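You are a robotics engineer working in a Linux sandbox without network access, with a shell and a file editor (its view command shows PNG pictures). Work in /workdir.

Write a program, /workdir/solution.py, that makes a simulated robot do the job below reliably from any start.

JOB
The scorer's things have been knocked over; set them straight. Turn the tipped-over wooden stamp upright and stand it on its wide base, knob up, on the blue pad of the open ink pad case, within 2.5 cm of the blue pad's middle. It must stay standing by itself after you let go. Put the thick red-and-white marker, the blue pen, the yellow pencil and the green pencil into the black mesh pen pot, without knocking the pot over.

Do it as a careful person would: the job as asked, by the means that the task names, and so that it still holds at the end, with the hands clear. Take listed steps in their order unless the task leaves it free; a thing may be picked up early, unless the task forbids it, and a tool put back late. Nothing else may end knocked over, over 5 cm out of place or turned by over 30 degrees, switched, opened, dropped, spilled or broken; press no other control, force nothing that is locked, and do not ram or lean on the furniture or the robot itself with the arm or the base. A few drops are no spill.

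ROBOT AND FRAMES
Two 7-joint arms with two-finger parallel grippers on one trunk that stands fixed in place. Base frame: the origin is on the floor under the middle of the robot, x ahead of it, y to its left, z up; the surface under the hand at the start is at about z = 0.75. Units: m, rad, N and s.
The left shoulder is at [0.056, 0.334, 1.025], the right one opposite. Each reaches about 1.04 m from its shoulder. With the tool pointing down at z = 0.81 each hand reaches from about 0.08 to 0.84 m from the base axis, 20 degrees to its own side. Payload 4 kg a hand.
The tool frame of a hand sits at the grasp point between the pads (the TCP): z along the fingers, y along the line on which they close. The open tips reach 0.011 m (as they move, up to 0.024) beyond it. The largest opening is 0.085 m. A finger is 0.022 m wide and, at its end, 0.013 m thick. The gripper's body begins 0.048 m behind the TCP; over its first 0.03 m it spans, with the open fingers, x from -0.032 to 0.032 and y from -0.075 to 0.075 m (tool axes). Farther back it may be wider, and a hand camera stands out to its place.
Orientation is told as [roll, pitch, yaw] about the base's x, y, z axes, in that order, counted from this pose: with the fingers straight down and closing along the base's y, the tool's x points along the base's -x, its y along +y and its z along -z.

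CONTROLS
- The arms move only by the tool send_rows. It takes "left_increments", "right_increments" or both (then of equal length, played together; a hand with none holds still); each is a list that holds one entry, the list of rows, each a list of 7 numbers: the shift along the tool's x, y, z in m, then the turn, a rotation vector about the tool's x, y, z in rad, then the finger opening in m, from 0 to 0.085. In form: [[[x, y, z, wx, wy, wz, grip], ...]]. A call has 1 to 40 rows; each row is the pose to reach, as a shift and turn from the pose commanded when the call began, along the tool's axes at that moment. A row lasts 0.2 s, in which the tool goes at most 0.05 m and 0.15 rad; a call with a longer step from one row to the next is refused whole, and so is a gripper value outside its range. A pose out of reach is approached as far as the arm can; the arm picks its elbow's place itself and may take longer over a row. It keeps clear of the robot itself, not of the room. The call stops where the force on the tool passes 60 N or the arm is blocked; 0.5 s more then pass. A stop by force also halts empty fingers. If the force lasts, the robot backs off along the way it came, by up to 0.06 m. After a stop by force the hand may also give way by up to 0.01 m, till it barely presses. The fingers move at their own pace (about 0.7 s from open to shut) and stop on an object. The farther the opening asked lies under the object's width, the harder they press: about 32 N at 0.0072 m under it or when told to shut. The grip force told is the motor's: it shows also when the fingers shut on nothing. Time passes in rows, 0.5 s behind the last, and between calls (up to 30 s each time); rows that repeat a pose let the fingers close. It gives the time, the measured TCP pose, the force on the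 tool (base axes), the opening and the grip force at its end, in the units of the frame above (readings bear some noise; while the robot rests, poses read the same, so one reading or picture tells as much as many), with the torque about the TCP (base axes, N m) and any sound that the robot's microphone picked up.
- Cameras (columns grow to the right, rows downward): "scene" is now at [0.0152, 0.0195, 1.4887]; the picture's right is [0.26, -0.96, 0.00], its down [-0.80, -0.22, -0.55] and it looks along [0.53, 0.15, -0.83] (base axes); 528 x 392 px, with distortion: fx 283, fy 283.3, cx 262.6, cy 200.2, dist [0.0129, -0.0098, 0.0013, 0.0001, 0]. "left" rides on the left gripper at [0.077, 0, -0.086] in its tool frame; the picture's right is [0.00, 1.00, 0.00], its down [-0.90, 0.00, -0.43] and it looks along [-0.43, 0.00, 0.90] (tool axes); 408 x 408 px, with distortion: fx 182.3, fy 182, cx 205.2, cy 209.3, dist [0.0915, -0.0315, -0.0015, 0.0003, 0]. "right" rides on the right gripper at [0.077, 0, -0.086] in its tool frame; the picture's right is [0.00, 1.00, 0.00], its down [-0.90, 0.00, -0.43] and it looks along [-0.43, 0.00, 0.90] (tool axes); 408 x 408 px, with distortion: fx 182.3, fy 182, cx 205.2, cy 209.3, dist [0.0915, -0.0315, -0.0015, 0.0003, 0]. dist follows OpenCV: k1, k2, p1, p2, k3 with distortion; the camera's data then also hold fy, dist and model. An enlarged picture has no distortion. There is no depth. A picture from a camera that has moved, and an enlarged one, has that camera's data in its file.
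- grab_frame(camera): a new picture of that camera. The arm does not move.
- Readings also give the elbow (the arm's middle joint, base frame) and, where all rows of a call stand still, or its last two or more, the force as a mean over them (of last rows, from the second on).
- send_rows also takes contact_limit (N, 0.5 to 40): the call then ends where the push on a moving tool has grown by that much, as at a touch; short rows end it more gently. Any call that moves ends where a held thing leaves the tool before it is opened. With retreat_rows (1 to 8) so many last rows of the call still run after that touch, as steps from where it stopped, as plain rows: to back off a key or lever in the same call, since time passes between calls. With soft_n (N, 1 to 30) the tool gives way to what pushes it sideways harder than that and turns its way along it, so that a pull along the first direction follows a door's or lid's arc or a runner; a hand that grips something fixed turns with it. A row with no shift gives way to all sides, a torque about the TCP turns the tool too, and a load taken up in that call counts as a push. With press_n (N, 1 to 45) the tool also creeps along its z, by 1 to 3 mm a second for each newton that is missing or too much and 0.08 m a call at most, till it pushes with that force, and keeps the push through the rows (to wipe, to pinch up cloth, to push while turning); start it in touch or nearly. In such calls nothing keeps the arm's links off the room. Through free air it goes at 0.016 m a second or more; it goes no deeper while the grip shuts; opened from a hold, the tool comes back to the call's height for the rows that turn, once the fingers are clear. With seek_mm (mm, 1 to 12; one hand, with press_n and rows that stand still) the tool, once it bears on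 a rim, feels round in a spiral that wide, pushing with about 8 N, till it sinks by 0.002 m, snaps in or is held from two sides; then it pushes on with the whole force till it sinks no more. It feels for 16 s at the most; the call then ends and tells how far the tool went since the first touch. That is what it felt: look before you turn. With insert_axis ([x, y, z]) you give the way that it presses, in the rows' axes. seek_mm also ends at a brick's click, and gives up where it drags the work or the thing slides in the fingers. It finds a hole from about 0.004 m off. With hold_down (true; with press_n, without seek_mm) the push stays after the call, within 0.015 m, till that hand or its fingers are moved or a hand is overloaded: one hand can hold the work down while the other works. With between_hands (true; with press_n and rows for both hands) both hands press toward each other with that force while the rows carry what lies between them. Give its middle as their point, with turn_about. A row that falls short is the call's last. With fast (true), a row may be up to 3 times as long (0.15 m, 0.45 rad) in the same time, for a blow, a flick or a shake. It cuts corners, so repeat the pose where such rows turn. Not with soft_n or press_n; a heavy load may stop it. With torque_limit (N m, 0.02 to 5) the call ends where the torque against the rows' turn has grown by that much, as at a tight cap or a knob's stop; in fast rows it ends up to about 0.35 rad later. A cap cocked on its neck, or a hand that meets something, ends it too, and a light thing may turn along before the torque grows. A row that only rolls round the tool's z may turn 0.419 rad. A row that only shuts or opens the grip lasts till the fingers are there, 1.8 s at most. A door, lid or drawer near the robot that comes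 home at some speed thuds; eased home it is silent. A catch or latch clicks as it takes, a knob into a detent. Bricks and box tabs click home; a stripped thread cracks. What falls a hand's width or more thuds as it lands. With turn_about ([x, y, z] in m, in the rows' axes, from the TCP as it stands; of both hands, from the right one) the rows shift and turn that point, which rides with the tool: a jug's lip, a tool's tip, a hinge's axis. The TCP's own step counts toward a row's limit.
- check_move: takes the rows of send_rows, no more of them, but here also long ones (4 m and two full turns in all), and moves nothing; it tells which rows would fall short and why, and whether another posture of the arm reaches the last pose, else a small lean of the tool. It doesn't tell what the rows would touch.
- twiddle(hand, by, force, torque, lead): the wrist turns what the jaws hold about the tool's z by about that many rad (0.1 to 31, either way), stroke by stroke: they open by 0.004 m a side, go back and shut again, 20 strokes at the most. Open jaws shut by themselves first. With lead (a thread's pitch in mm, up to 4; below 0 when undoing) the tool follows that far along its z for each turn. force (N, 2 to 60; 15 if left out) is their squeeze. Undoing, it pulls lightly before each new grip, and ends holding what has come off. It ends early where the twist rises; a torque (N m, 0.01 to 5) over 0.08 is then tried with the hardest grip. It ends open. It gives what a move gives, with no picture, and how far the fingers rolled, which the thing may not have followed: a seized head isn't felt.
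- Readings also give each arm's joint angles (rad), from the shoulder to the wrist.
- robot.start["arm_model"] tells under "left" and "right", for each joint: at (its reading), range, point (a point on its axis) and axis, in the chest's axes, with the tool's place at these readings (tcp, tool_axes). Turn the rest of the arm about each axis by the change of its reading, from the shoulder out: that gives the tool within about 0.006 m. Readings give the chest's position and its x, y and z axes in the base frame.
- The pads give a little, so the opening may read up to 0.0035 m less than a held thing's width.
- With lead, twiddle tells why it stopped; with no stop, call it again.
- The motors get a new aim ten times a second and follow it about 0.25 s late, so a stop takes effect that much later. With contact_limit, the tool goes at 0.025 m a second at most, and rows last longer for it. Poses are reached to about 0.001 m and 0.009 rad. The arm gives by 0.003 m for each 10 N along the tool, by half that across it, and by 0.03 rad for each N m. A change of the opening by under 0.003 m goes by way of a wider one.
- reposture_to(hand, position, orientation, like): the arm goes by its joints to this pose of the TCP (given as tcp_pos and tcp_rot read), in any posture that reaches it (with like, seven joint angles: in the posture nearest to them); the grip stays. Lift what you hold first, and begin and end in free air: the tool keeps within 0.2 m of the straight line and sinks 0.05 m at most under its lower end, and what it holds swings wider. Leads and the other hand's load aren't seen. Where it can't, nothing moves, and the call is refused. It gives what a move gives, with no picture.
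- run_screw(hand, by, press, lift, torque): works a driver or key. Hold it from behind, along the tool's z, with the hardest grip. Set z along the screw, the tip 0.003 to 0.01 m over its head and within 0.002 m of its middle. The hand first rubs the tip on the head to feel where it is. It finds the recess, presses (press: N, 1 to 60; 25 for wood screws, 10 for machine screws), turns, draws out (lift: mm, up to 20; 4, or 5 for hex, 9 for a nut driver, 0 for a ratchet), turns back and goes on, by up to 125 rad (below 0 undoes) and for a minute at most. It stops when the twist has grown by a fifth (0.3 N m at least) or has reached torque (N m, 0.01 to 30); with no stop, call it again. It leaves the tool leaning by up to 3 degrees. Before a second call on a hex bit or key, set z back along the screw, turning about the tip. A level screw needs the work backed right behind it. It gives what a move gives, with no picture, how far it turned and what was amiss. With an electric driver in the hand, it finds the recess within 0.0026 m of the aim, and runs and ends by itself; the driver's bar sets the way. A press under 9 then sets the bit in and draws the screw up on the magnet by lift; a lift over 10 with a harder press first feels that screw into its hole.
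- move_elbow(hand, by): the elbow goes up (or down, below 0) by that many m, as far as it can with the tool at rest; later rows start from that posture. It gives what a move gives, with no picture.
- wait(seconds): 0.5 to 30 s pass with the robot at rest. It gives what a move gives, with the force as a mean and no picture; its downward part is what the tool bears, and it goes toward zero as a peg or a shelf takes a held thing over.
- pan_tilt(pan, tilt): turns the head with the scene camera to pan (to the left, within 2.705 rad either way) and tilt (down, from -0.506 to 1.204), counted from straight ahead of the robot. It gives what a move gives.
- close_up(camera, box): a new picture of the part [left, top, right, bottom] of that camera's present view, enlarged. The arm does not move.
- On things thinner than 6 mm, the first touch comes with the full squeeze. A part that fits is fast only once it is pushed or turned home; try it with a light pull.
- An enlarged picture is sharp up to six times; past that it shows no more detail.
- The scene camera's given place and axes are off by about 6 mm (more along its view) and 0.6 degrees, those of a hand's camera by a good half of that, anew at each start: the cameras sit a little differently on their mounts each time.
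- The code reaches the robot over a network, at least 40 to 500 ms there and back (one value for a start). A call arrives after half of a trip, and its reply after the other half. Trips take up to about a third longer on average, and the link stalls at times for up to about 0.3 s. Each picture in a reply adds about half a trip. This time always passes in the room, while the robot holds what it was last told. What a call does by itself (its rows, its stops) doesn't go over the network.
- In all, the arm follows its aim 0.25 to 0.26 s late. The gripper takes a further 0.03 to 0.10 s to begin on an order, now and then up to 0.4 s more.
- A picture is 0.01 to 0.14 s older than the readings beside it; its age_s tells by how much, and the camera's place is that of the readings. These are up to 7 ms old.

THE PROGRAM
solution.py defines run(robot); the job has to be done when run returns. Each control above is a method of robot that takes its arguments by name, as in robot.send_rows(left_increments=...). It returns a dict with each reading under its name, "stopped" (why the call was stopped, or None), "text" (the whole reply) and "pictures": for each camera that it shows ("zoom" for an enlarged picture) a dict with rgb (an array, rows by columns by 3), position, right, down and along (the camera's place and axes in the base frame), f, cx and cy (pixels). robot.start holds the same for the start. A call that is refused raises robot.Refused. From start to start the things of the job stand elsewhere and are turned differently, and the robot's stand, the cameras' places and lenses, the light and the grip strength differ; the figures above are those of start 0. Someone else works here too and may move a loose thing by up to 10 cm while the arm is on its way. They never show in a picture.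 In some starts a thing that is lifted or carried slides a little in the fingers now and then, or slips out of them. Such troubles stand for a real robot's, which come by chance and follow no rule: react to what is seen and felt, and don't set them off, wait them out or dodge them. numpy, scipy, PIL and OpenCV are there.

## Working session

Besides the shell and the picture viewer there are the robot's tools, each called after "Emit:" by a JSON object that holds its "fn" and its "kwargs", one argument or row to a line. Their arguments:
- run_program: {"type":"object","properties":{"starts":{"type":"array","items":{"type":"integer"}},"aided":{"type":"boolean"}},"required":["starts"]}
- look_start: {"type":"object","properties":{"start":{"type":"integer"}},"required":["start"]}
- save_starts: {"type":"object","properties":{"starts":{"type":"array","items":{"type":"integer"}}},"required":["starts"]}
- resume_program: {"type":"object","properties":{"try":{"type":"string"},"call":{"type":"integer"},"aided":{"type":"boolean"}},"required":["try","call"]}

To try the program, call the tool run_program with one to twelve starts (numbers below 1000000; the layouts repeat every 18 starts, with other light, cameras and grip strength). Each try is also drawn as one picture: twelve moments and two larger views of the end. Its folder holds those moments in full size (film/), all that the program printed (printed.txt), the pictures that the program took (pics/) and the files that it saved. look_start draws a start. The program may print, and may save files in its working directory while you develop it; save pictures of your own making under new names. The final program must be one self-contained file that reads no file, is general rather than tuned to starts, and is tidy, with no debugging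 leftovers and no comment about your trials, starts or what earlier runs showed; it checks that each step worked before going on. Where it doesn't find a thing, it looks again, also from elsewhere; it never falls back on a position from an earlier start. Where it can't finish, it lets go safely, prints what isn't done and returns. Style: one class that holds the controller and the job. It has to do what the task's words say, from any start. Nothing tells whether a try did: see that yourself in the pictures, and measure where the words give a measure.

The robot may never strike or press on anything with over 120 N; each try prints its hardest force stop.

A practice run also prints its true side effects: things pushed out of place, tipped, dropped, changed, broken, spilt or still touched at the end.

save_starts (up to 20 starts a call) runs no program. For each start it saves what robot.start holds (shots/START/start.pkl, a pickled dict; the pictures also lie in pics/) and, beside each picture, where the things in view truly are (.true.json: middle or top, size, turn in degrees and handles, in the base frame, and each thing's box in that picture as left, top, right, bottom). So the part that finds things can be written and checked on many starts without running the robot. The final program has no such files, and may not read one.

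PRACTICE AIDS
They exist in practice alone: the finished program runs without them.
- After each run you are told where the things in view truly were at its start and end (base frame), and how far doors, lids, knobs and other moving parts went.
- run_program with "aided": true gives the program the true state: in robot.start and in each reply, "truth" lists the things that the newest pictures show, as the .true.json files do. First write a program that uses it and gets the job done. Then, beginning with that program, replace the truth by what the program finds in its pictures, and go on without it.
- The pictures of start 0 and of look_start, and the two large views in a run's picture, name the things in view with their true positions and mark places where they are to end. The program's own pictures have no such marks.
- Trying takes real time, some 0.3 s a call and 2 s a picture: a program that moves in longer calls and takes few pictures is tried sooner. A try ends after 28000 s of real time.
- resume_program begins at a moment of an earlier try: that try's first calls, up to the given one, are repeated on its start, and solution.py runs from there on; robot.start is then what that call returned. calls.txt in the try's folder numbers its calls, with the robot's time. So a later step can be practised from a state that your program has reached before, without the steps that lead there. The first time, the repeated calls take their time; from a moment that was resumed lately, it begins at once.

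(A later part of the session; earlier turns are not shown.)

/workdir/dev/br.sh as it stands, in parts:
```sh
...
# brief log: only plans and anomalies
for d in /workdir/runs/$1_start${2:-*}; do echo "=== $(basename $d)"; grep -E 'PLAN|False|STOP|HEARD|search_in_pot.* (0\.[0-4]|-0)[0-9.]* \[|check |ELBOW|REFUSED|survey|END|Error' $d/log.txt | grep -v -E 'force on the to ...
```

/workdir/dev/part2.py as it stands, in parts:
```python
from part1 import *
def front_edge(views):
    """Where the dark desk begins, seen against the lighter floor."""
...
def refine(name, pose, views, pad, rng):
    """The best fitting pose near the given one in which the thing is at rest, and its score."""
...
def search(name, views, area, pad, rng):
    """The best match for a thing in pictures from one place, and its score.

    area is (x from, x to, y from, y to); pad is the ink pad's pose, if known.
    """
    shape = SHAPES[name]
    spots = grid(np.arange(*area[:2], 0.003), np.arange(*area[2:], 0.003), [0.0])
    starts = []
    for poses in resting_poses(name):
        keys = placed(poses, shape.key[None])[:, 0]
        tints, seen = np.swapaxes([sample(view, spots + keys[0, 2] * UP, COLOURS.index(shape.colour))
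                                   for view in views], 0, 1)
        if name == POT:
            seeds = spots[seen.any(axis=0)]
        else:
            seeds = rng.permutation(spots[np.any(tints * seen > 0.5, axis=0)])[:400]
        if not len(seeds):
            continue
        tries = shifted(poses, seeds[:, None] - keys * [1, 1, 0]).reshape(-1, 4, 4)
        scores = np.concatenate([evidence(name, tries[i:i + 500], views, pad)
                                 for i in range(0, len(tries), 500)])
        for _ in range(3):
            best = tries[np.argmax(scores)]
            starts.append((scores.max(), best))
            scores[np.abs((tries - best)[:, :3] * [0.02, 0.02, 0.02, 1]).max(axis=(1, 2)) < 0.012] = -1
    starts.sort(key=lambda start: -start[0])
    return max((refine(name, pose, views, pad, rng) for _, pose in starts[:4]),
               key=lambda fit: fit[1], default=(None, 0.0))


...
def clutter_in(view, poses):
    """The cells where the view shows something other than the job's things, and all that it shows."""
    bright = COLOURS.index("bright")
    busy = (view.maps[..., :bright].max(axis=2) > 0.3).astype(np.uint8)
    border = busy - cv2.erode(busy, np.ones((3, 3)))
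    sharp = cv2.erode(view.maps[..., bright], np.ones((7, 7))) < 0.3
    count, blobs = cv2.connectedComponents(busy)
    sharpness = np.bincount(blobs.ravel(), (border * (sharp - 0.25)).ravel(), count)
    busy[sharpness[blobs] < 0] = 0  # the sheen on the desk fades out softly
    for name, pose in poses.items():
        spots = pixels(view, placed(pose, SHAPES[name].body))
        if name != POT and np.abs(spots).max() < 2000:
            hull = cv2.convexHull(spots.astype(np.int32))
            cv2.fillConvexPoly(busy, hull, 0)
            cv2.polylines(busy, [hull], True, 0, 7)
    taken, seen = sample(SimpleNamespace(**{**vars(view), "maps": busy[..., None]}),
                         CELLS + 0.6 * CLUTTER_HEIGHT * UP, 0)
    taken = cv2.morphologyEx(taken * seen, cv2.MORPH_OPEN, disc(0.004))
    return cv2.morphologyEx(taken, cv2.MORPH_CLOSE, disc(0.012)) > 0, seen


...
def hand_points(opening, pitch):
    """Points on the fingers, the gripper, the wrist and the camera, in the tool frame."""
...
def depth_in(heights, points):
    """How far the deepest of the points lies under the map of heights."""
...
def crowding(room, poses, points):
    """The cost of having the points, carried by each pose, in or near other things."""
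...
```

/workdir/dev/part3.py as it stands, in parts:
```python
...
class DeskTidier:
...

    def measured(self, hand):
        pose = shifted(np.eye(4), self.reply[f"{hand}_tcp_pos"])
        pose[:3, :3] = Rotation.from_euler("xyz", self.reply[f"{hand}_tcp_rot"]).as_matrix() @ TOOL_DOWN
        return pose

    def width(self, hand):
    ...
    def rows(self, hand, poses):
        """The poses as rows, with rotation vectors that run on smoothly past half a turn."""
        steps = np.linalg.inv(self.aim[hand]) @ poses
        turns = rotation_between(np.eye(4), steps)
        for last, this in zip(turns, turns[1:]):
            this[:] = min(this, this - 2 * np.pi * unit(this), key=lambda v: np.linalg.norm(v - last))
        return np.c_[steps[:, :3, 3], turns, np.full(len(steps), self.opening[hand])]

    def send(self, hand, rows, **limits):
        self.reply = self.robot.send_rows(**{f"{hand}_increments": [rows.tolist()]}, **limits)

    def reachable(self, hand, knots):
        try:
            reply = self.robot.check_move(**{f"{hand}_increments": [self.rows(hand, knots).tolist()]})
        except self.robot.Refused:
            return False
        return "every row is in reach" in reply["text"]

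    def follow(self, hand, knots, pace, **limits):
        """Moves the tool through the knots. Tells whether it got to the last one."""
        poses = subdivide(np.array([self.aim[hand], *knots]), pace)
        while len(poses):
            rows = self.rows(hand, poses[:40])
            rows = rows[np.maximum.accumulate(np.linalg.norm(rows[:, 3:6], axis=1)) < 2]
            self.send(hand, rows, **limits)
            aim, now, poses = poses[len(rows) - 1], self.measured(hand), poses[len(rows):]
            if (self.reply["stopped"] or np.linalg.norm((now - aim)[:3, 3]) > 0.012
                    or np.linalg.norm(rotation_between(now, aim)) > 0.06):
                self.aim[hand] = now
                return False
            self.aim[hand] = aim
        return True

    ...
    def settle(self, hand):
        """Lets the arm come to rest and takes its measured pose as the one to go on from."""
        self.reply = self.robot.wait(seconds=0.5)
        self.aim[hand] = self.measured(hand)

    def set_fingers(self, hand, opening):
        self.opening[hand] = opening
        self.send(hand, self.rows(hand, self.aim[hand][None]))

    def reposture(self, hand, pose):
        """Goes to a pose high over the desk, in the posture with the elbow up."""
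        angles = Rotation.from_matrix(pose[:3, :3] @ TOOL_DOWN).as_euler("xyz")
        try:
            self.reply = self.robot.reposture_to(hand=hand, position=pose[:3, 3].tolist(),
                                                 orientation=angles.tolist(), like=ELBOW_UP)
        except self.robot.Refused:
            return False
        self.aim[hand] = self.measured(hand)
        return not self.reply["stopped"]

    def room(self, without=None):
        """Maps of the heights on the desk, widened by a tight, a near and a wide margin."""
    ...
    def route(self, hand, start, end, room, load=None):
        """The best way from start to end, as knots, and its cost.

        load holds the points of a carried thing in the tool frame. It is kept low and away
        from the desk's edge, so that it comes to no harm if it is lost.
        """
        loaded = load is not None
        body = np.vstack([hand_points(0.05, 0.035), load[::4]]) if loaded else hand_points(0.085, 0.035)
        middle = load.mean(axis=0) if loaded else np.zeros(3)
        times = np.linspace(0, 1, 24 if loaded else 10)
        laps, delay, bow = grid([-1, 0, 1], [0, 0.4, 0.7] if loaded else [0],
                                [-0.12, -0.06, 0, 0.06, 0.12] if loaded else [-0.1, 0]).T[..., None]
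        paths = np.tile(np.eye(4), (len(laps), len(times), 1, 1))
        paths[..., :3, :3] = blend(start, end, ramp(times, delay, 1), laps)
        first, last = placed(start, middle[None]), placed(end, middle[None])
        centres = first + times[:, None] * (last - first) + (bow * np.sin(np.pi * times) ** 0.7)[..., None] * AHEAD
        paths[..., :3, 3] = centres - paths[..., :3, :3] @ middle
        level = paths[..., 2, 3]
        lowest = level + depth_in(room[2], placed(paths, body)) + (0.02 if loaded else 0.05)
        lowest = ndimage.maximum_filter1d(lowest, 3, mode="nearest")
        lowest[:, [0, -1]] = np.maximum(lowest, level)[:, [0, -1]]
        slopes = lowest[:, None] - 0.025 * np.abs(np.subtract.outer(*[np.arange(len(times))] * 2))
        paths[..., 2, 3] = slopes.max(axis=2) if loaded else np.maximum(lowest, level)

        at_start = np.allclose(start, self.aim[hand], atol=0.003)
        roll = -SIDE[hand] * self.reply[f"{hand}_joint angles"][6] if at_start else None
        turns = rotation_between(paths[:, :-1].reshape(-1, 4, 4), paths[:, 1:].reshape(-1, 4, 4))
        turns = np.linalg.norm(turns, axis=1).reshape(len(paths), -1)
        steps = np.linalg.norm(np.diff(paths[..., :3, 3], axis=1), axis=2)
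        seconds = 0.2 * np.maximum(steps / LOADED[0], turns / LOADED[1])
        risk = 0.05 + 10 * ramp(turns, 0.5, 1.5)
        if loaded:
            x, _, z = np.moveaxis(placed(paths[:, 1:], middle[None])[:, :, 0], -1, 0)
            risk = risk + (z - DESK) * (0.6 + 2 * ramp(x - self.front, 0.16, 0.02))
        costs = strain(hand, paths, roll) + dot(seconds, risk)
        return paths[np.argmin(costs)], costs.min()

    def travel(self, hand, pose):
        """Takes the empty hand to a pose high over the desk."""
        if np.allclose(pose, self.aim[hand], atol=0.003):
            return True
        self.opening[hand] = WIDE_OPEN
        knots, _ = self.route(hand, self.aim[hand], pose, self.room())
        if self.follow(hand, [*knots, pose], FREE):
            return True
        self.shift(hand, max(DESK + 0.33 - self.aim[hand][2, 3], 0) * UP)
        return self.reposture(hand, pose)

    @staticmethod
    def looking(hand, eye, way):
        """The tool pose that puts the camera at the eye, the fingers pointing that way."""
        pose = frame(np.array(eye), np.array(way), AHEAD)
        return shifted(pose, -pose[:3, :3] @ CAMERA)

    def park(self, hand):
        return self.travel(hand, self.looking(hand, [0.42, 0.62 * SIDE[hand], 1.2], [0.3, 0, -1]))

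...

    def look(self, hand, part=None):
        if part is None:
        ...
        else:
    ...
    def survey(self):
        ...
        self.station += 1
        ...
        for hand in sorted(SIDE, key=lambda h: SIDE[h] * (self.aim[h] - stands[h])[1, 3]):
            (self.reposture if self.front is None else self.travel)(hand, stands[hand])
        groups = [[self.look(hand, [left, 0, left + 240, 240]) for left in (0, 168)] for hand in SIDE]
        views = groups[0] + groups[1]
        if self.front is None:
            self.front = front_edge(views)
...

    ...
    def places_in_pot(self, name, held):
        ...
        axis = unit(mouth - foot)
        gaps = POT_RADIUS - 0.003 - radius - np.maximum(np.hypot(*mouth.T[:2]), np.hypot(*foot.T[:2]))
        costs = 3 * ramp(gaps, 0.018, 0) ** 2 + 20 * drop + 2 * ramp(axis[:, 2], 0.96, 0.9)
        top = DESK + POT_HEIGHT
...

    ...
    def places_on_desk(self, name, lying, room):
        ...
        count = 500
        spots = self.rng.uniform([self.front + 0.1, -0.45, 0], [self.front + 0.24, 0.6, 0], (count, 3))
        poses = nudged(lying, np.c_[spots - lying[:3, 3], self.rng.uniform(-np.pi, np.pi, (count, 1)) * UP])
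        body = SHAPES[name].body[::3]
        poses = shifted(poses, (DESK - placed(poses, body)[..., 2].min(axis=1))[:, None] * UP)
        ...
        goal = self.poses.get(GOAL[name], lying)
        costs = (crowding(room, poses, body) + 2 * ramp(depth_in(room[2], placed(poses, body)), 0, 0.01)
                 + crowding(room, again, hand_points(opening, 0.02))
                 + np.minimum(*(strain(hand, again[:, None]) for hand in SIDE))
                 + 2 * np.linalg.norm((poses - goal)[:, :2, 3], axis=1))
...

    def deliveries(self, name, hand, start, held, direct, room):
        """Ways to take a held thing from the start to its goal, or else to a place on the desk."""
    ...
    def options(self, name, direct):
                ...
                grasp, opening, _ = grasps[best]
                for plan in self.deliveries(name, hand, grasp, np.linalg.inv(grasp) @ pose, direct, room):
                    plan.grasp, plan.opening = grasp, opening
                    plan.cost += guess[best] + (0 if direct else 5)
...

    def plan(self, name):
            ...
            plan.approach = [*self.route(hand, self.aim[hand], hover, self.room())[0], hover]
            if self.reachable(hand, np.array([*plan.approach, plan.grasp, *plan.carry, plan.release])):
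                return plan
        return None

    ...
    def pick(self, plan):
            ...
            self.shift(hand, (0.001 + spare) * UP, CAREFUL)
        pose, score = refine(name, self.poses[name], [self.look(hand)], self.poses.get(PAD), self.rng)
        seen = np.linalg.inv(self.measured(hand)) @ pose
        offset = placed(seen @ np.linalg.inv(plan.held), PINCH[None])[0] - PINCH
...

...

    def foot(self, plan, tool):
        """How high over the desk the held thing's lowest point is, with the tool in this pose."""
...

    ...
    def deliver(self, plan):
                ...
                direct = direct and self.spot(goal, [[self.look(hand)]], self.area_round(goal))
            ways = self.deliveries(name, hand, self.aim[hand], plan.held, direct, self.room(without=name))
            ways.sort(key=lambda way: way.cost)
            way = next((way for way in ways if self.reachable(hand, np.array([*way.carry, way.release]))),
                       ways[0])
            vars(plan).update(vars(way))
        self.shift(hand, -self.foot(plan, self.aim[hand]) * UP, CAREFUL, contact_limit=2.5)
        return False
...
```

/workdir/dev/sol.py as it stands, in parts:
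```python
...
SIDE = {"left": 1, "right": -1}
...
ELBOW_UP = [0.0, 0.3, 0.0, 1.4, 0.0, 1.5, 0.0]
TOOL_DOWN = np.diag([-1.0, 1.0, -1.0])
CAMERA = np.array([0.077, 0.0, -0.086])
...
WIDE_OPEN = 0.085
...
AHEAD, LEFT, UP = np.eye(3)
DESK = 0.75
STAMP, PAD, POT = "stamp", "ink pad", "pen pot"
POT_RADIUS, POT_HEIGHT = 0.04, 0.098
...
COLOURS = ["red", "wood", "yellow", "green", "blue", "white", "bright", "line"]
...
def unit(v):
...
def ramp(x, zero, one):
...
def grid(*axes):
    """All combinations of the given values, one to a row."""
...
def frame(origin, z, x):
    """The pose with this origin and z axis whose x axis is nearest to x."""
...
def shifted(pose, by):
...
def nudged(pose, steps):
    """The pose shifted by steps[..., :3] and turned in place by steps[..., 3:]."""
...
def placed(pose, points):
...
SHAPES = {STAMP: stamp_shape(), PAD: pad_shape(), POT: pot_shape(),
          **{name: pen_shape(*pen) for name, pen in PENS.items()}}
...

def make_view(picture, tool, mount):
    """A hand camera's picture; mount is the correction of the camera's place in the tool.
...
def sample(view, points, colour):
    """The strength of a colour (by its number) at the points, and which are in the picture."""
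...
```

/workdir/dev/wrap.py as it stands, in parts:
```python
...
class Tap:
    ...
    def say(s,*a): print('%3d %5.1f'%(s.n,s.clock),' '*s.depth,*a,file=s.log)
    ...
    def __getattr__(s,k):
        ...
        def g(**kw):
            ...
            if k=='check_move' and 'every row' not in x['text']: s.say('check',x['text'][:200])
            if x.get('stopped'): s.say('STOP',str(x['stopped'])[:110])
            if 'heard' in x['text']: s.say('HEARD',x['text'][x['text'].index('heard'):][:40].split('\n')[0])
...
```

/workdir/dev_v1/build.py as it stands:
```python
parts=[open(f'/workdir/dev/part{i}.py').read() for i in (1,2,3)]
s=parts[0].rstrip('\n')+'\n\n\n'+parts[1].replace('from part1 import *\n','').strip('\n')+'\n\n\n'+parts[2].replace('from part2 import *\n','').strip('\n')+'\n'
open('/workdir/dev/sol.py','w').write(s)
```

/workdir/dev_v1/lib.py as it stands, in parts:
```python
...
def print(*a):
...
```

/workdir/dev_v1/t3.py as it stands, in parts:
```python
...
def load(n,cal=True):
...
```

View /workdir/runs/016_start14/film.png

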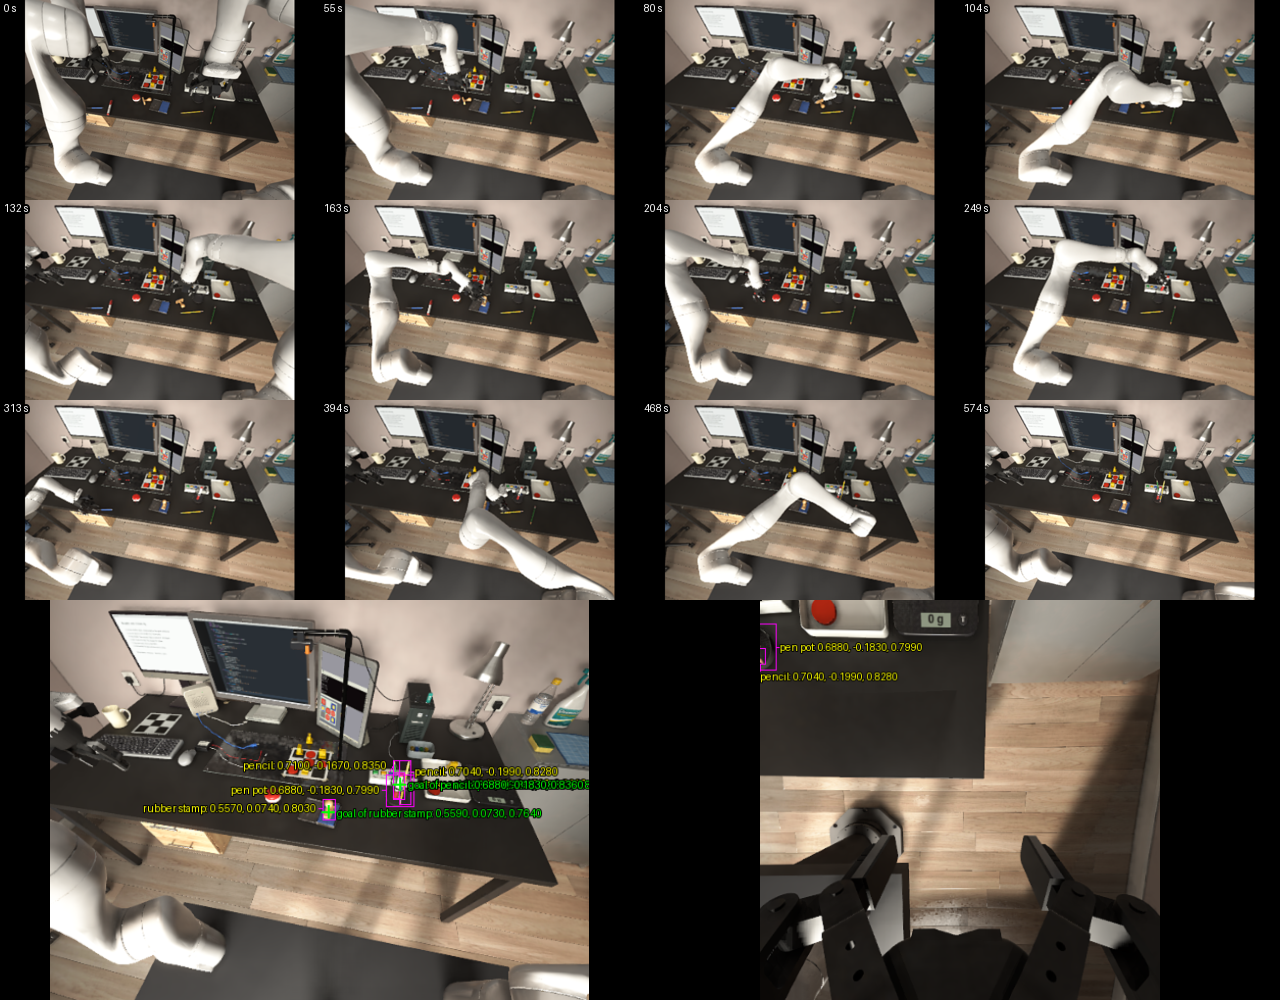

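```bash
cd /workdir; ls runs/015_start17/film; sed -n '/^ 76 /,/^ 96 /p' runs/015_start17/log.txt | grep -v -E ' look (left|right)|changed by as' | sed -E 's/ +/ /g; s/ttilt [A-Za-z0-9]+//' | cut -c1-150; ls runs/015_start17/pics | head -5; ls runs/015_start17/pics | wc -l; cat runs/015_start17/pics/$(ls runs/015_start17/pics | grep json | head -1) | head -c 600
```

```text
00_0s.png
01_45s.png
02_68s.png
03_93s.png
04_112s.png
05_137s.png
06_169s.png
07_205s.png
08_245s.png
09_290s.png
10_347s.png
11_404s.png
 76 214.7 PLAN blue pen left 4.1 30@44->66@-111 open 0.032 at [0.502 0.57 0.778] to [ 0.533 -0.18 0.87 ]
 76 214.7 pick
 79 227.3 follow short by [-1. -1. 2.] 0.01 rad w 0.0321 F [-1.3, -0.1, 0.7]
 81 229.1 refine blue pen 1.00 d [-1. 1. 0.] [0.527 0.596 0.755] tilt 90 err [-1 4 0] 
 82 231.0 fingers 0.0 -> 0.0113 tcp [0.501 0.569 0.778]
 83 233.2 pick = True
 83 233.2 deliver
 87 248.7 ELBOW left [0.476 0.334 0.967]
 87 248.7 line_up
 88 248.7 refine_held d [ 3.3 -0. 1.9] [0. 0. 0.] 0.23 [ 0.526 -0.197 0.92 ] tilt 174 err [ 0 1 -5] 
 88 248.7 refine pen pot 0.50 d [-1. 1. 0.] [ 0.514 -0.214 0.799] tilt 0 err [-2 0 0] 
 88 248.7 line_up = True
 89 255.2 ELBOW left [0.468 0.336 0.919]
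 90 256.4 fingers 0.032 -> 0.0321 tcp [ 0.532 -0.179 0.874]
 91 258.2 check_pot blue pen
 94 266.8 spot pen pot True 0.56 [ 0.515 -0.215 0.799] tilt 0 err [-1 -1 0]  0s
000_left.json
000_left.png
000_right.json
000_right.png
000_scene.json
70
{"position": [0.3288, 0.2159, 1.1866], "right": [0.0008, 1.0, 0.0004], "down": [0.902, -0.0009, 0.4318], "along": [0.4318, 0.0, -0.902], "f": 182.3, "cx": 205.2, "cy": 209.3, "fy": 182.0, "dist": [0.0915, -0.0315, -0.0015, 0.0003, 0], "model": "radial", "age_s": 0.023}
```

View /workdir/runs/015_start17/film.png

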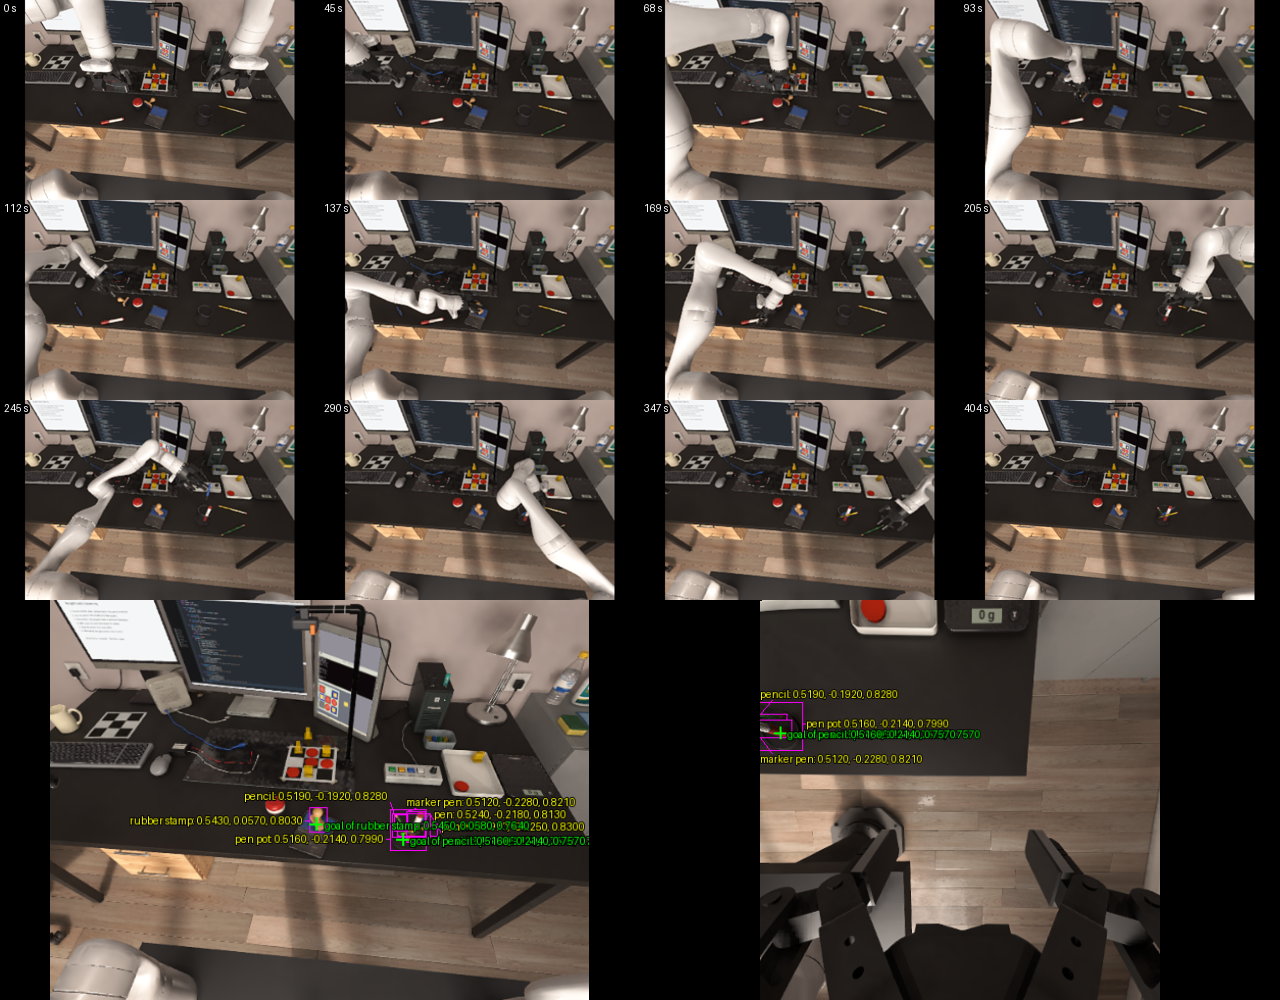

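```bash
cd /workdir/dev; cat > edit.py <<'E'
def sub(f,*pairs):
    p=open(f).read()
    for a,b in zip(pairs[::2],pairs[1::2]):
        assert p.count(a)==1,(p.count(a),a)
        p=p.replace(a,b)
    open(f,'w').write(p)
E
python3 - <<'E'
from edit import sub
sub('part2.py',
'''        tints, seen = np.swapaxes([sample(view, spots + keys[0, 2] * UP, COLOURS.index(shape.colour))
                                   for view in views], 0, 1)
''','''        tints, seen = np.swapaxes([sample(view, spots + keys[0, 2] * UP, colour)
                                   for view in views], 0, 1)
''',
'''    shape = SHAPES[name]
    spots = grid(''','''    shape = SHAPES[name]
    colour = COLOURS.index(shape.colour)
    spots = grid(''',
'''            scores[np.abs((tries - best)[:, :3] * [0.02, 0.02, 0.02, 1]).max(axis=(1, 2)) < 0.012] = -1
''','''            apart = np.abs((tries - best)[:, :3] * [0.02, 0.02, 0.02, 1]).max(axis=(1, 2))
            scores[apart < 0.012] = -1
''',
'''"""The cells where the view shows something other than the job's things, and all that it shows."""''',
'''"""The cells in which the view shows things other than the job's, and all cells it shows."""''',
'from part1 import *\n','from part1 import *\n')
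sub('part3.py',
'''        pose = shifted(np.eye(4), self.reply[f"{hand}_tcp_pos"])
        pose[:3, :3] = Rotation.from_euler("xyz", self.reply[f"{hand}_tcp_rot"]).as_matrix() @ TOOL_DOWN
''','''        pose = shifted(np.eye(4), self.reply[f"{hand}_tcp_pos"])
        axes = Rotation.from_euler("xyz", self.reply[f"{hand}_tcp_rot"]).as_matrix()
        pose[:3, :3] = axes @ TOOL_DOWN
''',
'''    def measured(self, hand):
''','''    def call(self, control, **arguments):
        """Runs one of the robot's controls. Tells whether it was neither refused nor stopped."""
        try:
            self.reply = control(**arguments)
        except self.robot.Refused:
            return False
        return not self.reply["stopped"]

    def measured(self, hand):
''',
'''            this[:] = min(this, this - 2 * np.pi * unit(this), key=lambda v: np.linalg.norm(v - last))
''','''            other_way = this - 2 * np.pi * unit(this)
            if np.linalg.norm(other_way - last) < np.linalg.norm(this - last):
                this[:] = other_way
''',
'''        self.reply = self.robot.send_rows(**{f"{hand}_increments": [rows.tolist()]}, **limits)
''','''        return self.call(self.robot.send_rows, **{f"{hand}_increments": [rows.tolist()]}, **limits)
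''',
'''        try:
            reply = self.robot.check_move(**{f"{hand}_increments": [self.rows(hand, knots).tolist()]})
''','''        rows = self.rows(hand, knots)
        try:
            reply = self.robot.check_move(**{f"{hand}_increments": [rows.tolist()]})
''',
'''            self.send(hand, rows, **limits)
            aim, now, poses = poses[len(rows) - 1], self.measured(hand), poses[len(rows):]
            if (self.reply["stopped"] or np.linalg.norm((now - aim)[:3, 3]) > 0.012
''','''            finished = self.send(hand, rows, **limits)
            aim, now, poses = poses[len(rows) - 1], self.measured(hand), poses[len(rows):]
            if (not finished or np.linalg.norm((now - aim)[:3, 3]) > 0.012
''',
'''        """Lets the arm come to rest and takes its measured pose as the one to go on from."""
        self.reply = self.robot.wait(seconds=0.5)
''','''        """Readies the arm to go down: at rest, the elbow well over the desk, the aim measured."""
        if self.reply[f"{hand}_elbow"][2] < DESK + 0.3:
            self.call(self.robot.move_elbow, hand=hand, by=0.15)
        self.call(self.robot.wait, seconds=0.5)
''',
'''        try:
            self.reply = self.robot.reposture_to(hand=hand, position=pose[:3, 3].tolist(),
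                                                 orientation=angles.tolist(), like=ELBOW_UP)
        except self.robot.Refused:
            return False
        self.aim[hand] = self.measured(hand)
        return not self.reply["stopped"]
''','''        finished = self.call(self.robot.reposture_to, hand=hand, position=pose[:3, 3].tolist(),
                             orientation=angles.tolist(), like=ELBOW_UP)
        self.aim[hand] = self.measured(hand)
        return finished
''',
'''        body = np.vstack([hand_points(0.05, 0.035), load[::4]]) if loaded else hand_points(0.085, 0.035)
        middle = load.mean(axis=0) if loaded else np.zeros(3)
        times = np.linspace(0, 1, 24 if loaded else 10)
        laps, delay, bow = grid([-1, 0, 1], [0, 0.4, 0.7] if loaded else [0],
                                [-0.12, -0.06, 0, 0.06, 0.12] if loaded else [-0.1, 0]).T[..., None]
''','''        if loaded:
            body, middle = np.vstack([hand_points(0.05, 0.035), load[::4]]), load.mean(axis=0)
            count, delays, bows = 24, [0, 0.4, 0.7], [-0.12, -0.06, 0, 0.06, 0.12]
        else:
            body, middle = hand_points(WIDE_OPEN, 0.035), np.zeros(3)
            count, delays, bows = 10, [0], [-0.1, 0]
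        times = np.linspace(0, 1, count)
        laps, delay, bow = grid([-1, 0, 1], delays, bows).T[..., None]
''',
'''        paths = np.tile(np.eye(4), (len(laps), len(times), 1, 1))
''','''        paths = np.tile(np.eye(4), (len(laps), count, 1, 1))
''',
'''        centres = first + times[:, None] * (last - first) + (bow * np.sin(np.pi * times) ** 0.7)[..., None] * AHEAD
''','''        bulge = bow * np.sin(np.pi * times) ** 0.7
        centres = first + times[:, None] * (last - first) + bulge[..., None] * AHEAD
''',
'''np.subtract.outer(*[np.arange(len(times))] * 2))''','''np.arange(count)[:, None] - np.arange(count))''',
'''        groups = [[self.look(hand, [left, 0, left + 240, 240]) for left in (0, 168)] for hand in SIDE]
''','''        groups = [[self.look(hand, [left, 0, left + 240, 240]) for left in (0, 168)]
                  for hand in SIDE]
''',
'''        gaps = POT_RADIUS - 0.003 - radius - np.maximum(np.hypot(*mouth.T[:2]), np.hypot(*foot.T[:2]))
''','''        widest = np.maximum(np.hypot(*mouth.T[:2]), np.hypot(*foot.T[:2]))
        gaps = POT_RADIUS - 0.003 - radius - widest
''',
'''        spots = self.rng.uniform([self.front + 0.1, -0.45, 0], [self.front + 0.24, 0.6, 0], (count, 3))
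        poses = nudged(lying, np.c_[spots - lying[:3, 3], self.rng.uniform(-np.pi, np.pi, (count, 1)) * UP])
''','''        spots = self.rng.uniform([0.1, -0.45, 0], [0.24, 0.6, 0], (count, 3)) + self.front * AHEAD
        turns = self.rng.uniform(-np.pi, np.pi, (count, 1)) * UP
        poses = nudged(lying, np.c_[spots - lying[:3, 3], turns])
''',
'''        costs = (crowding(room, poses, body) + 2 * ramp(depth_in(room[2], placed(poses, body)), 0, 0.01)
''','''        costs = (crowding(room, poses, body)
                 + 2 * ramp(depth_in(room[2], placed(poses, body)), 0, 0.01)
''',
'''                for plan in self.deliveries(name, hand, grasp, np.linalg.inv(grasp) @ pose, direct, room):
''','''                held = np.linalg.inv(grasp) @ pose
                for plan in self.deliveries(name, hand, grasp, held, direct, room):
''',
'''            if self.reachable(hand, np.array([*plan.approach, plan.grasp, *plan.carry, plan.release])):
''','''            if self.reachable(hand, [*plan.approach, plan.grasp, *plan.carry, plan.release]):
''',
'''        pose, score = refine(name, self.poses[name], [self.look(hand)], self.poses.get(PAD), self.rng)
''','''        view = self.look(hand)
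        pose, score = refine(name, self.poses[name], [view], self.poses.get(PAD), self.rng)
''',
'''            ways = self.deliveries(name, hand, self.aim[hand], plan.held, direct, self.room(without=name))
            ways.sort(key=lambda way: way.cost)
            way = next((way for way in ways if self.reachable(hand, np.array([*way.carry, way.release]))),
                       ways[0])
            vars(plan).update(vars(way))
''','''            room = self.room(without=name)
            ways = self.deliveries(name, hand, self.aim[hand], plan.held, direct, room)
            ways.sort(key=lambda way: way.cost)
            in_reach = (way for way in ways if self.reachable(hand, [*way.carry, way.release]))
            vars(plan).update(vars(next(in_reach, ways[0])))
''',
'''        steps = np.linalg.inv(self.aim[hand]) @ poses
''','''        steps = np.linalg.inv(self.aim[hand]) @ np.array(poses)
''',
'''        self.send(hand, self.rows(hand, self.aim[hand][None]))
''','''        self.send(hand, self.rows(hand, [self.aim[hand]]))
''')
E
python3 build.py; awk 'length>100{print FILENAME": "FNR": "length": "$0}' sol.py
python3 - <<'E'
import ast,re
src=open('/workdir/dev/sol.py').read(); t=ast.parse(src)
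# crude unused-name check
names=[n.id for n in ast.walk(t) if isinstance(n,ast.Name) and isinstance(n.ctx,ast.Load)]+[n.attr for n in ast.walk(t) if isinstance(n,ast.Attribute)]
for n in ast.walk(t):
    if isinstance(n,(ast.FunctionDef,ast.ClassDef)) and n.name not in names: print('unused def',n.name)
    if isinstance(n,ast.FunctionDef):
        loads={x.id for x in ast.walk(n) if isinstance(x,ast.Name) and isinstance(x.ctx,ast.Load)}
        st={x.id for x in ast.walk(n) if isinstance(x,ast.Name) and isinstance(x.ctx,ast.Store)}|{a.arg for a in n.args.args}
        if st-loads-{'_'}: print(n.name,st-loads-{'_'})
for n in t.body:
    if isinstance(n,ast.Assign):
        for x in ast.walk(n.targets[0]):
            if isinstance(x,ast.Name) and x.id not in names: print('unused const',x.id)
    if isinstance(n,(ast.Import,ast.ImportFrom)):
        for a in n.names:
            if (a.asname or a.name) not in names: print('unused import',a.name)
E
```

```text
unused def run
unused def __init__
looking {'hand'}
foot {'self'}
```

```bash
cd /workdir/dev; python3 - <<'E'
from edit import sub
p=open('part3.py').read()
p=p.replace('self.looking(hand, ','looking(')
open('part3.py','w').write(p)
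sub('part3.py','''    @staticmethod
    def looking(hand, eye, way):
        """The tool pose that puts the camera at the eye, the fingers pointing that way."""
        pose = frame(np.array(eye), np.array(way), AHEAD)
        return shifted(pose, -pose[:3, :3] @ CAMERA)

''','',
'''    def foot(self, plan, tool):''','''    @staticmethod
    def foot(plan, tool):''',
'''        stands = {hand: looking([x, y, 1.22], [0.3 + 2 * (0.47 - x), 0, -1])
                  for hand, y in zip(SIDE, ys)}
''','''        way = [0.3 + 2 * (0.47 - x), 0, -1]
        stands = {hand: looking([x, y, 1.22], way) for hand, y in zip(SIDE, ys)}
''',
'''            (self.reposture if self.front is None else self.travel)(hand, stands[hand])
''','''            move = self.reposture if self.front is None else self.travel
            move(hand, stands[hand])
''')
sub('part1.py','''def make_view(picture, tool, mount):''','''def looking(eye, way):
    """The tool pose that puts the hand's camera at the eye, the fingers pointing that way."""
    pose = frame(np.array(eye), np.array(way), AHEAD)
    return shifted(pose, -pose[:3, :3] @ CAMERA)


def make_view(picture, tool, mount):''')
sub('wrap.py',"""            if x.get('stopped'):""","""            if k=='move_elbow': s.say('ELBOW raised',x.get(kw['hand']+'_elbow'),x['text'][:80].replace('\\n',' '))
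            if x.get('stopped'):""")
E
python3 build.py; grep -n "looking" *.py | grep -v -E '^(sol|part)' | head; cd ..; cat solution.py; cp solution.py dev/wrapper_solution.py; cp dev/sol.py solution.py; python3 -c "import solution"
```

```text
import sys; sys.path.insert(0,'/workdir/dev')
from wrap import run
```

Emit:
{"fn": "run_program", "kwargs": {
  "starts": [233,304]
}}

```text
start 233: the program ran to its end; ended at 489 s after 203 calls; force stops 0; side effects: none; picture: runs/017_start233/film.png
truly, at the start (base frame, m): rubber stamp middle [0.621, 0.119, 0.766], turned 55.0 degrees; ink pad top [0.545, 0.058, 0.764], turned 73.0 degrees; marker pen middle [0.456, 0.337, 0.759], turned 109.0 degrees; pen pot middle [0.516, -0.214, 0.799], turned -134.0 degrees; pen middle [0.528, 0.592, 0.755], turned 44.0 degrees; pencil middle [0.61, -0.418, 0.754], turned 74.0 degrees; pencil middle [0.457, -0.385, 0.754], turned 118.0 degrees; dial middle [0.585, 0.2, 0.798], turned to -0.0 degrees (shut 0.0, open 355.0); kitchen timer middle [0.585, 0.2, 0.767], turned -90.0 degrees; camera shutter middle [0.823, 0.091, 1.225], slid to 0.022 (shut 0.0, open 0.022); ink pad middle [0.51, 0.069, 0.758], turned 73.0 degrees
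truly, at the end (base frame, m): rubber stamp middle [0.542, 0.058, 0.803], turned 90.0 degrees; ink pad top [0.549, 0.058, 0.764], turned 77.0 degrees; marker pen middle [0.526, -0.231, 0.821], turned 121.0 degrees; pen pot middle [0.516, -0.214, 0.799], turned -134.0 degrees; pen middle [0.513, -0.218, 0.813], turned 75.0 degrees; pencil middle [0.501, -0.226, 0.826], turned 74.0 degrees; pencil middle [0.537, -0.228, 0.831], turned 114.0 degrees
truly, parts that move: dial turns from 0 (shut) to 355 (open) degrees: -0 at the start, -0 to -0 on the way, -0 at the end; camera shutter slides from 0 (shut) to 22 (open) mm: 22 at the start, 22 to 22 on the way, 22 at the end; read key slides from 0 (shut) to 2 (open) mm: -0 at the start, -0 to -0 on the way, -0 at the end; hint key slides from 0 (shut) to 2 (open) mm: -0 at the start, -0 to -0 on the way, -0 at the end; new key slides from 0 (shut) to 2 (open) mm: -0 at the start, -0 to -0 on the way, -0 at the end; save key slides from 0 (shut) to 2 (open) mm: -0 at the start, -0 to -0 on the way, -0 at the end; level dial turns from 0 (shut) to 70 (open) degrees: 0 at the start, 0 to 0 on the way, 0 at the end
All is in its place.

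start 304: the program ran to its end; ended at 354 s after 134 calls; force stops 0; side effects: none; picture: runs/017_start304/film.png
truly, at the start (base frame, m): rubber stamp middle [0.65, 0.16, 0.766], turned 20.0 degrees; ink pad top [0.599, 0.006, 0.764], turned 161.0 degrees; marker pen middle [0.691, 0.608, 0.759], turned -36.0 degrees; pen pot middle [0.677, -0.182, 0.799], turned 172.0 degrees; pen middle [0.525, 0.585, 0.755], turned -93.0 degrees; pencil middle [0.623, -0.349, 0.754], turned -71.0 degrees; pencil middle [0.519, -0.311, 0.754], turned -50.0 degrees; dial middle [0.635, 0.251, 0.798], turned to 0.0 degrees (shut 0.0, open 355.0); kitchen timer middle [0.635, 0.251, 0.767], turned -91.0 degrees; ink pad middle [0.587, -0.028, 0.758], turned 161.0 degrees
truly, at the end (base frame, m): rubber stamp middle [0.6, 0.01, 0.803], turned -18.0 degrees; ink pad top [0.599, 0.007, 0.764], turned 161.0 degrees; marker pen middle [0.693, -0.168, 0.821], turned -140.0 degrees; pen pot middle [0.677, -0.182, 0.799], turned 172.0 degrees; pen middle [0.669, -0.18, 0.814], turned 115.0 degrees; pencil middle [0.667, -0.197, 0.826], turned 22.0 degrees; pencil middle [0.657, -0.185, 0.831], turned 68.0 degrees
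truly, parts that move: dial turns from 0 (shut) to 355 (open) degrees: 0 at the start, 0 to 0 on the way, 0 at the end; camera shutter slides from 0 (shut) to 22 (open) mm: 22 at the start, 22 to 22 on the way, 22 at the end; read key slides from 0 (shut) to 2 (open) mm: -0 at the start, -0 to -0 on the way, -0 at the end; hint key slides from 0 (shut) to 2 (open) mm: -0 at the start, -0 to -0 on the way, -0 at the end; new key slides from 0 (shut) to 2 (open) mm: -0 at the start, -0 to -0 on the way, -0 at the end; save key slides from 0 (shut) to 2 (open) mm: -0 at the start, -0 to -0 on the way, -0 at the end; level dial turns from 0 (shut) to 70 (open) degrees: 0 at the start, 0 to 0 on the way, 0 at the end
All is in its place.
```

View /workdir/runs/017_start233/film.png

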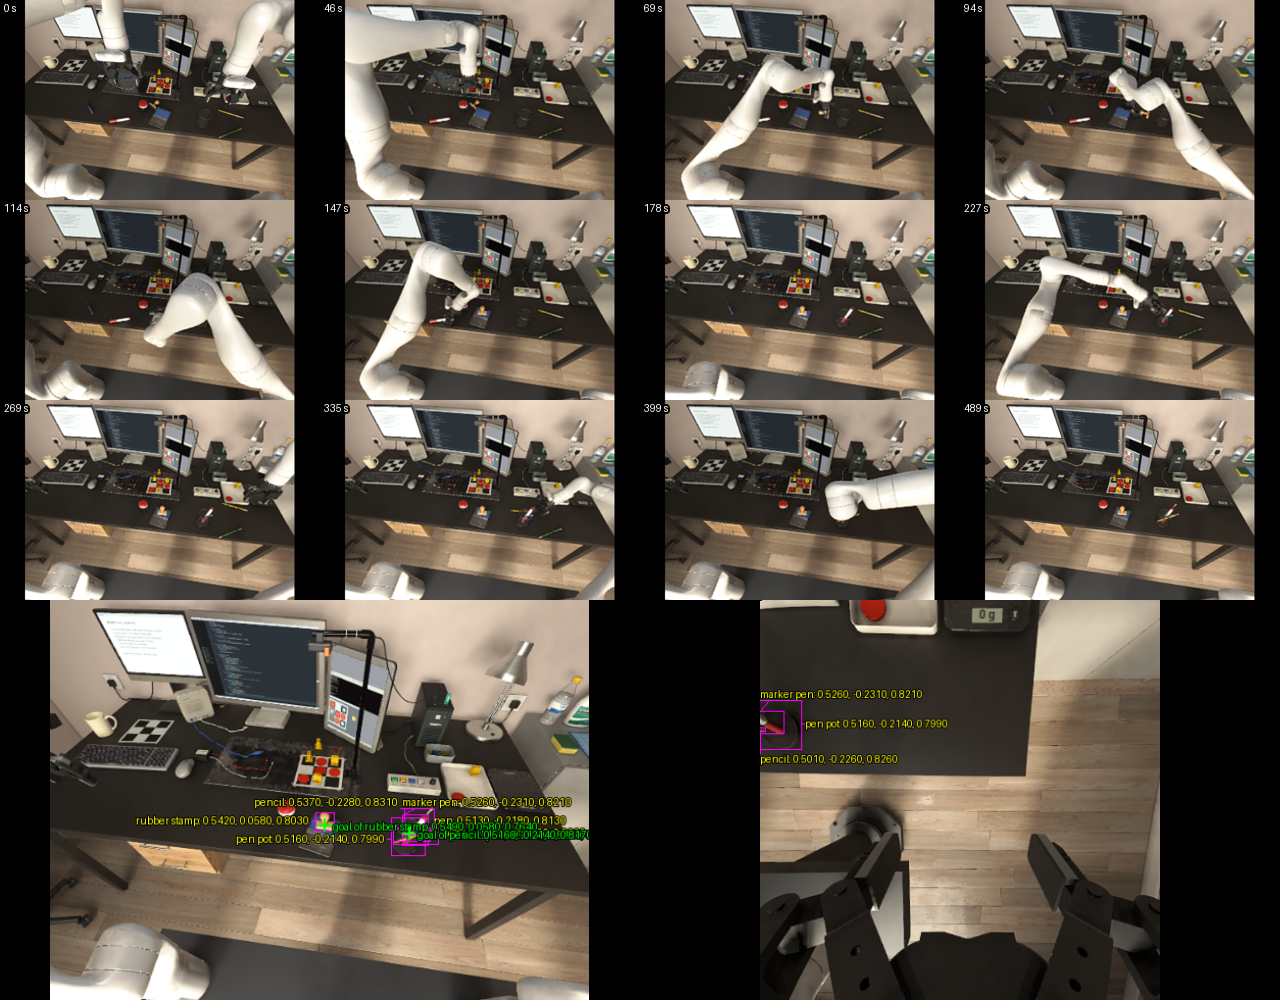

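```bash
cd /workdir; cp solution.py dev/sol_v2.py; sed -n 6,100p runs/017_start233/calls.txt | awk '{printf "%s:%s:%s ", $1,$2,substr($4,1,5)}'
```

```text
6:17.6:close 7:38.7:send_ 8:41.3:send_ 9:41.3:close 10:46.1:check 11:48.5:send_ 12:49.5:wait 13:54.5:send_ 14:54.5:grab_ 15:56.4:send_ 16:58.4:send_ 17:63.7:send_ 18:64.9:send_ 19:66.0:wait 20:69.2:send_ 21:70.4:send_ 22:72.1:send_ 23:76.9:send_ 24:80.5:send_ 25:80.6:close 26:82.8:check 27:87.0:send_ 28:88.0:wait 29:93.0:send_ 30:93.0:grab_ 31:94.4:send_ 32:96.3:send_ 33:101.1:send_ 34:105.7:send_ 35:108.0:send_ 36:109.1:wait 37:111.7:send_ 38:111.7:grab_ 39:114.3:send_ 40:115.5:send_ 41:117.3:send_ 42:121.9:send_ 43:124.8:send_ 44:128.6:send_ 45:128.7:close 46:132.8:send_ 47:132.8:close 48:136.2:check 49:140.6:send_ 50:141.7:wait 51:146.9:send_ 52:148.5:send_ 53:148.6:grab_ 54:149.9:send_ 55:151.8:send_ 56:159.4:send_ 57:160.4:wait 58:162.4:send_ 59:162.5:grab_ 60:168.9:send_ 61:169.8:send_ 62:171.6:send_ 63:176.7:send_ 64:178.5:send_ 65:181.5:send_ 66:181.6:close 67:183.6:send_ 68:183.7:close 69:188.3:send_ 70:190.1:send_ 71:190.1:close 72:192.8:check 73:195.9:send_ 74:196.9:wait 75:201.9:send_ 76:203.5:send_ 77:203.5:grab_ 78:204.8:send_ 79:206.8:send_ 80:215.4:send_ 81:216.5:send_ 82:217.6:wait 83:221.4:send_ 84:221.4:grab_ 85:226.4:send_ 86:227.4:send_ 87:229.1:send_ 88:233.4:send_ 89:234.6:send_ 90:237.7:send_ 91:237.8:close 92:240.7:send_ 93:240.7:close 94:245.2:send_ 95:245.3:close 96:248.7:check 97:253.0:send_ 98:254.1:wait 99:259.1:send_ 100:259.1:grab_ 
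```

```bash
cd /workdir; cp dev/wrapper_solution.py solution.py
```

```text
(no output)
```

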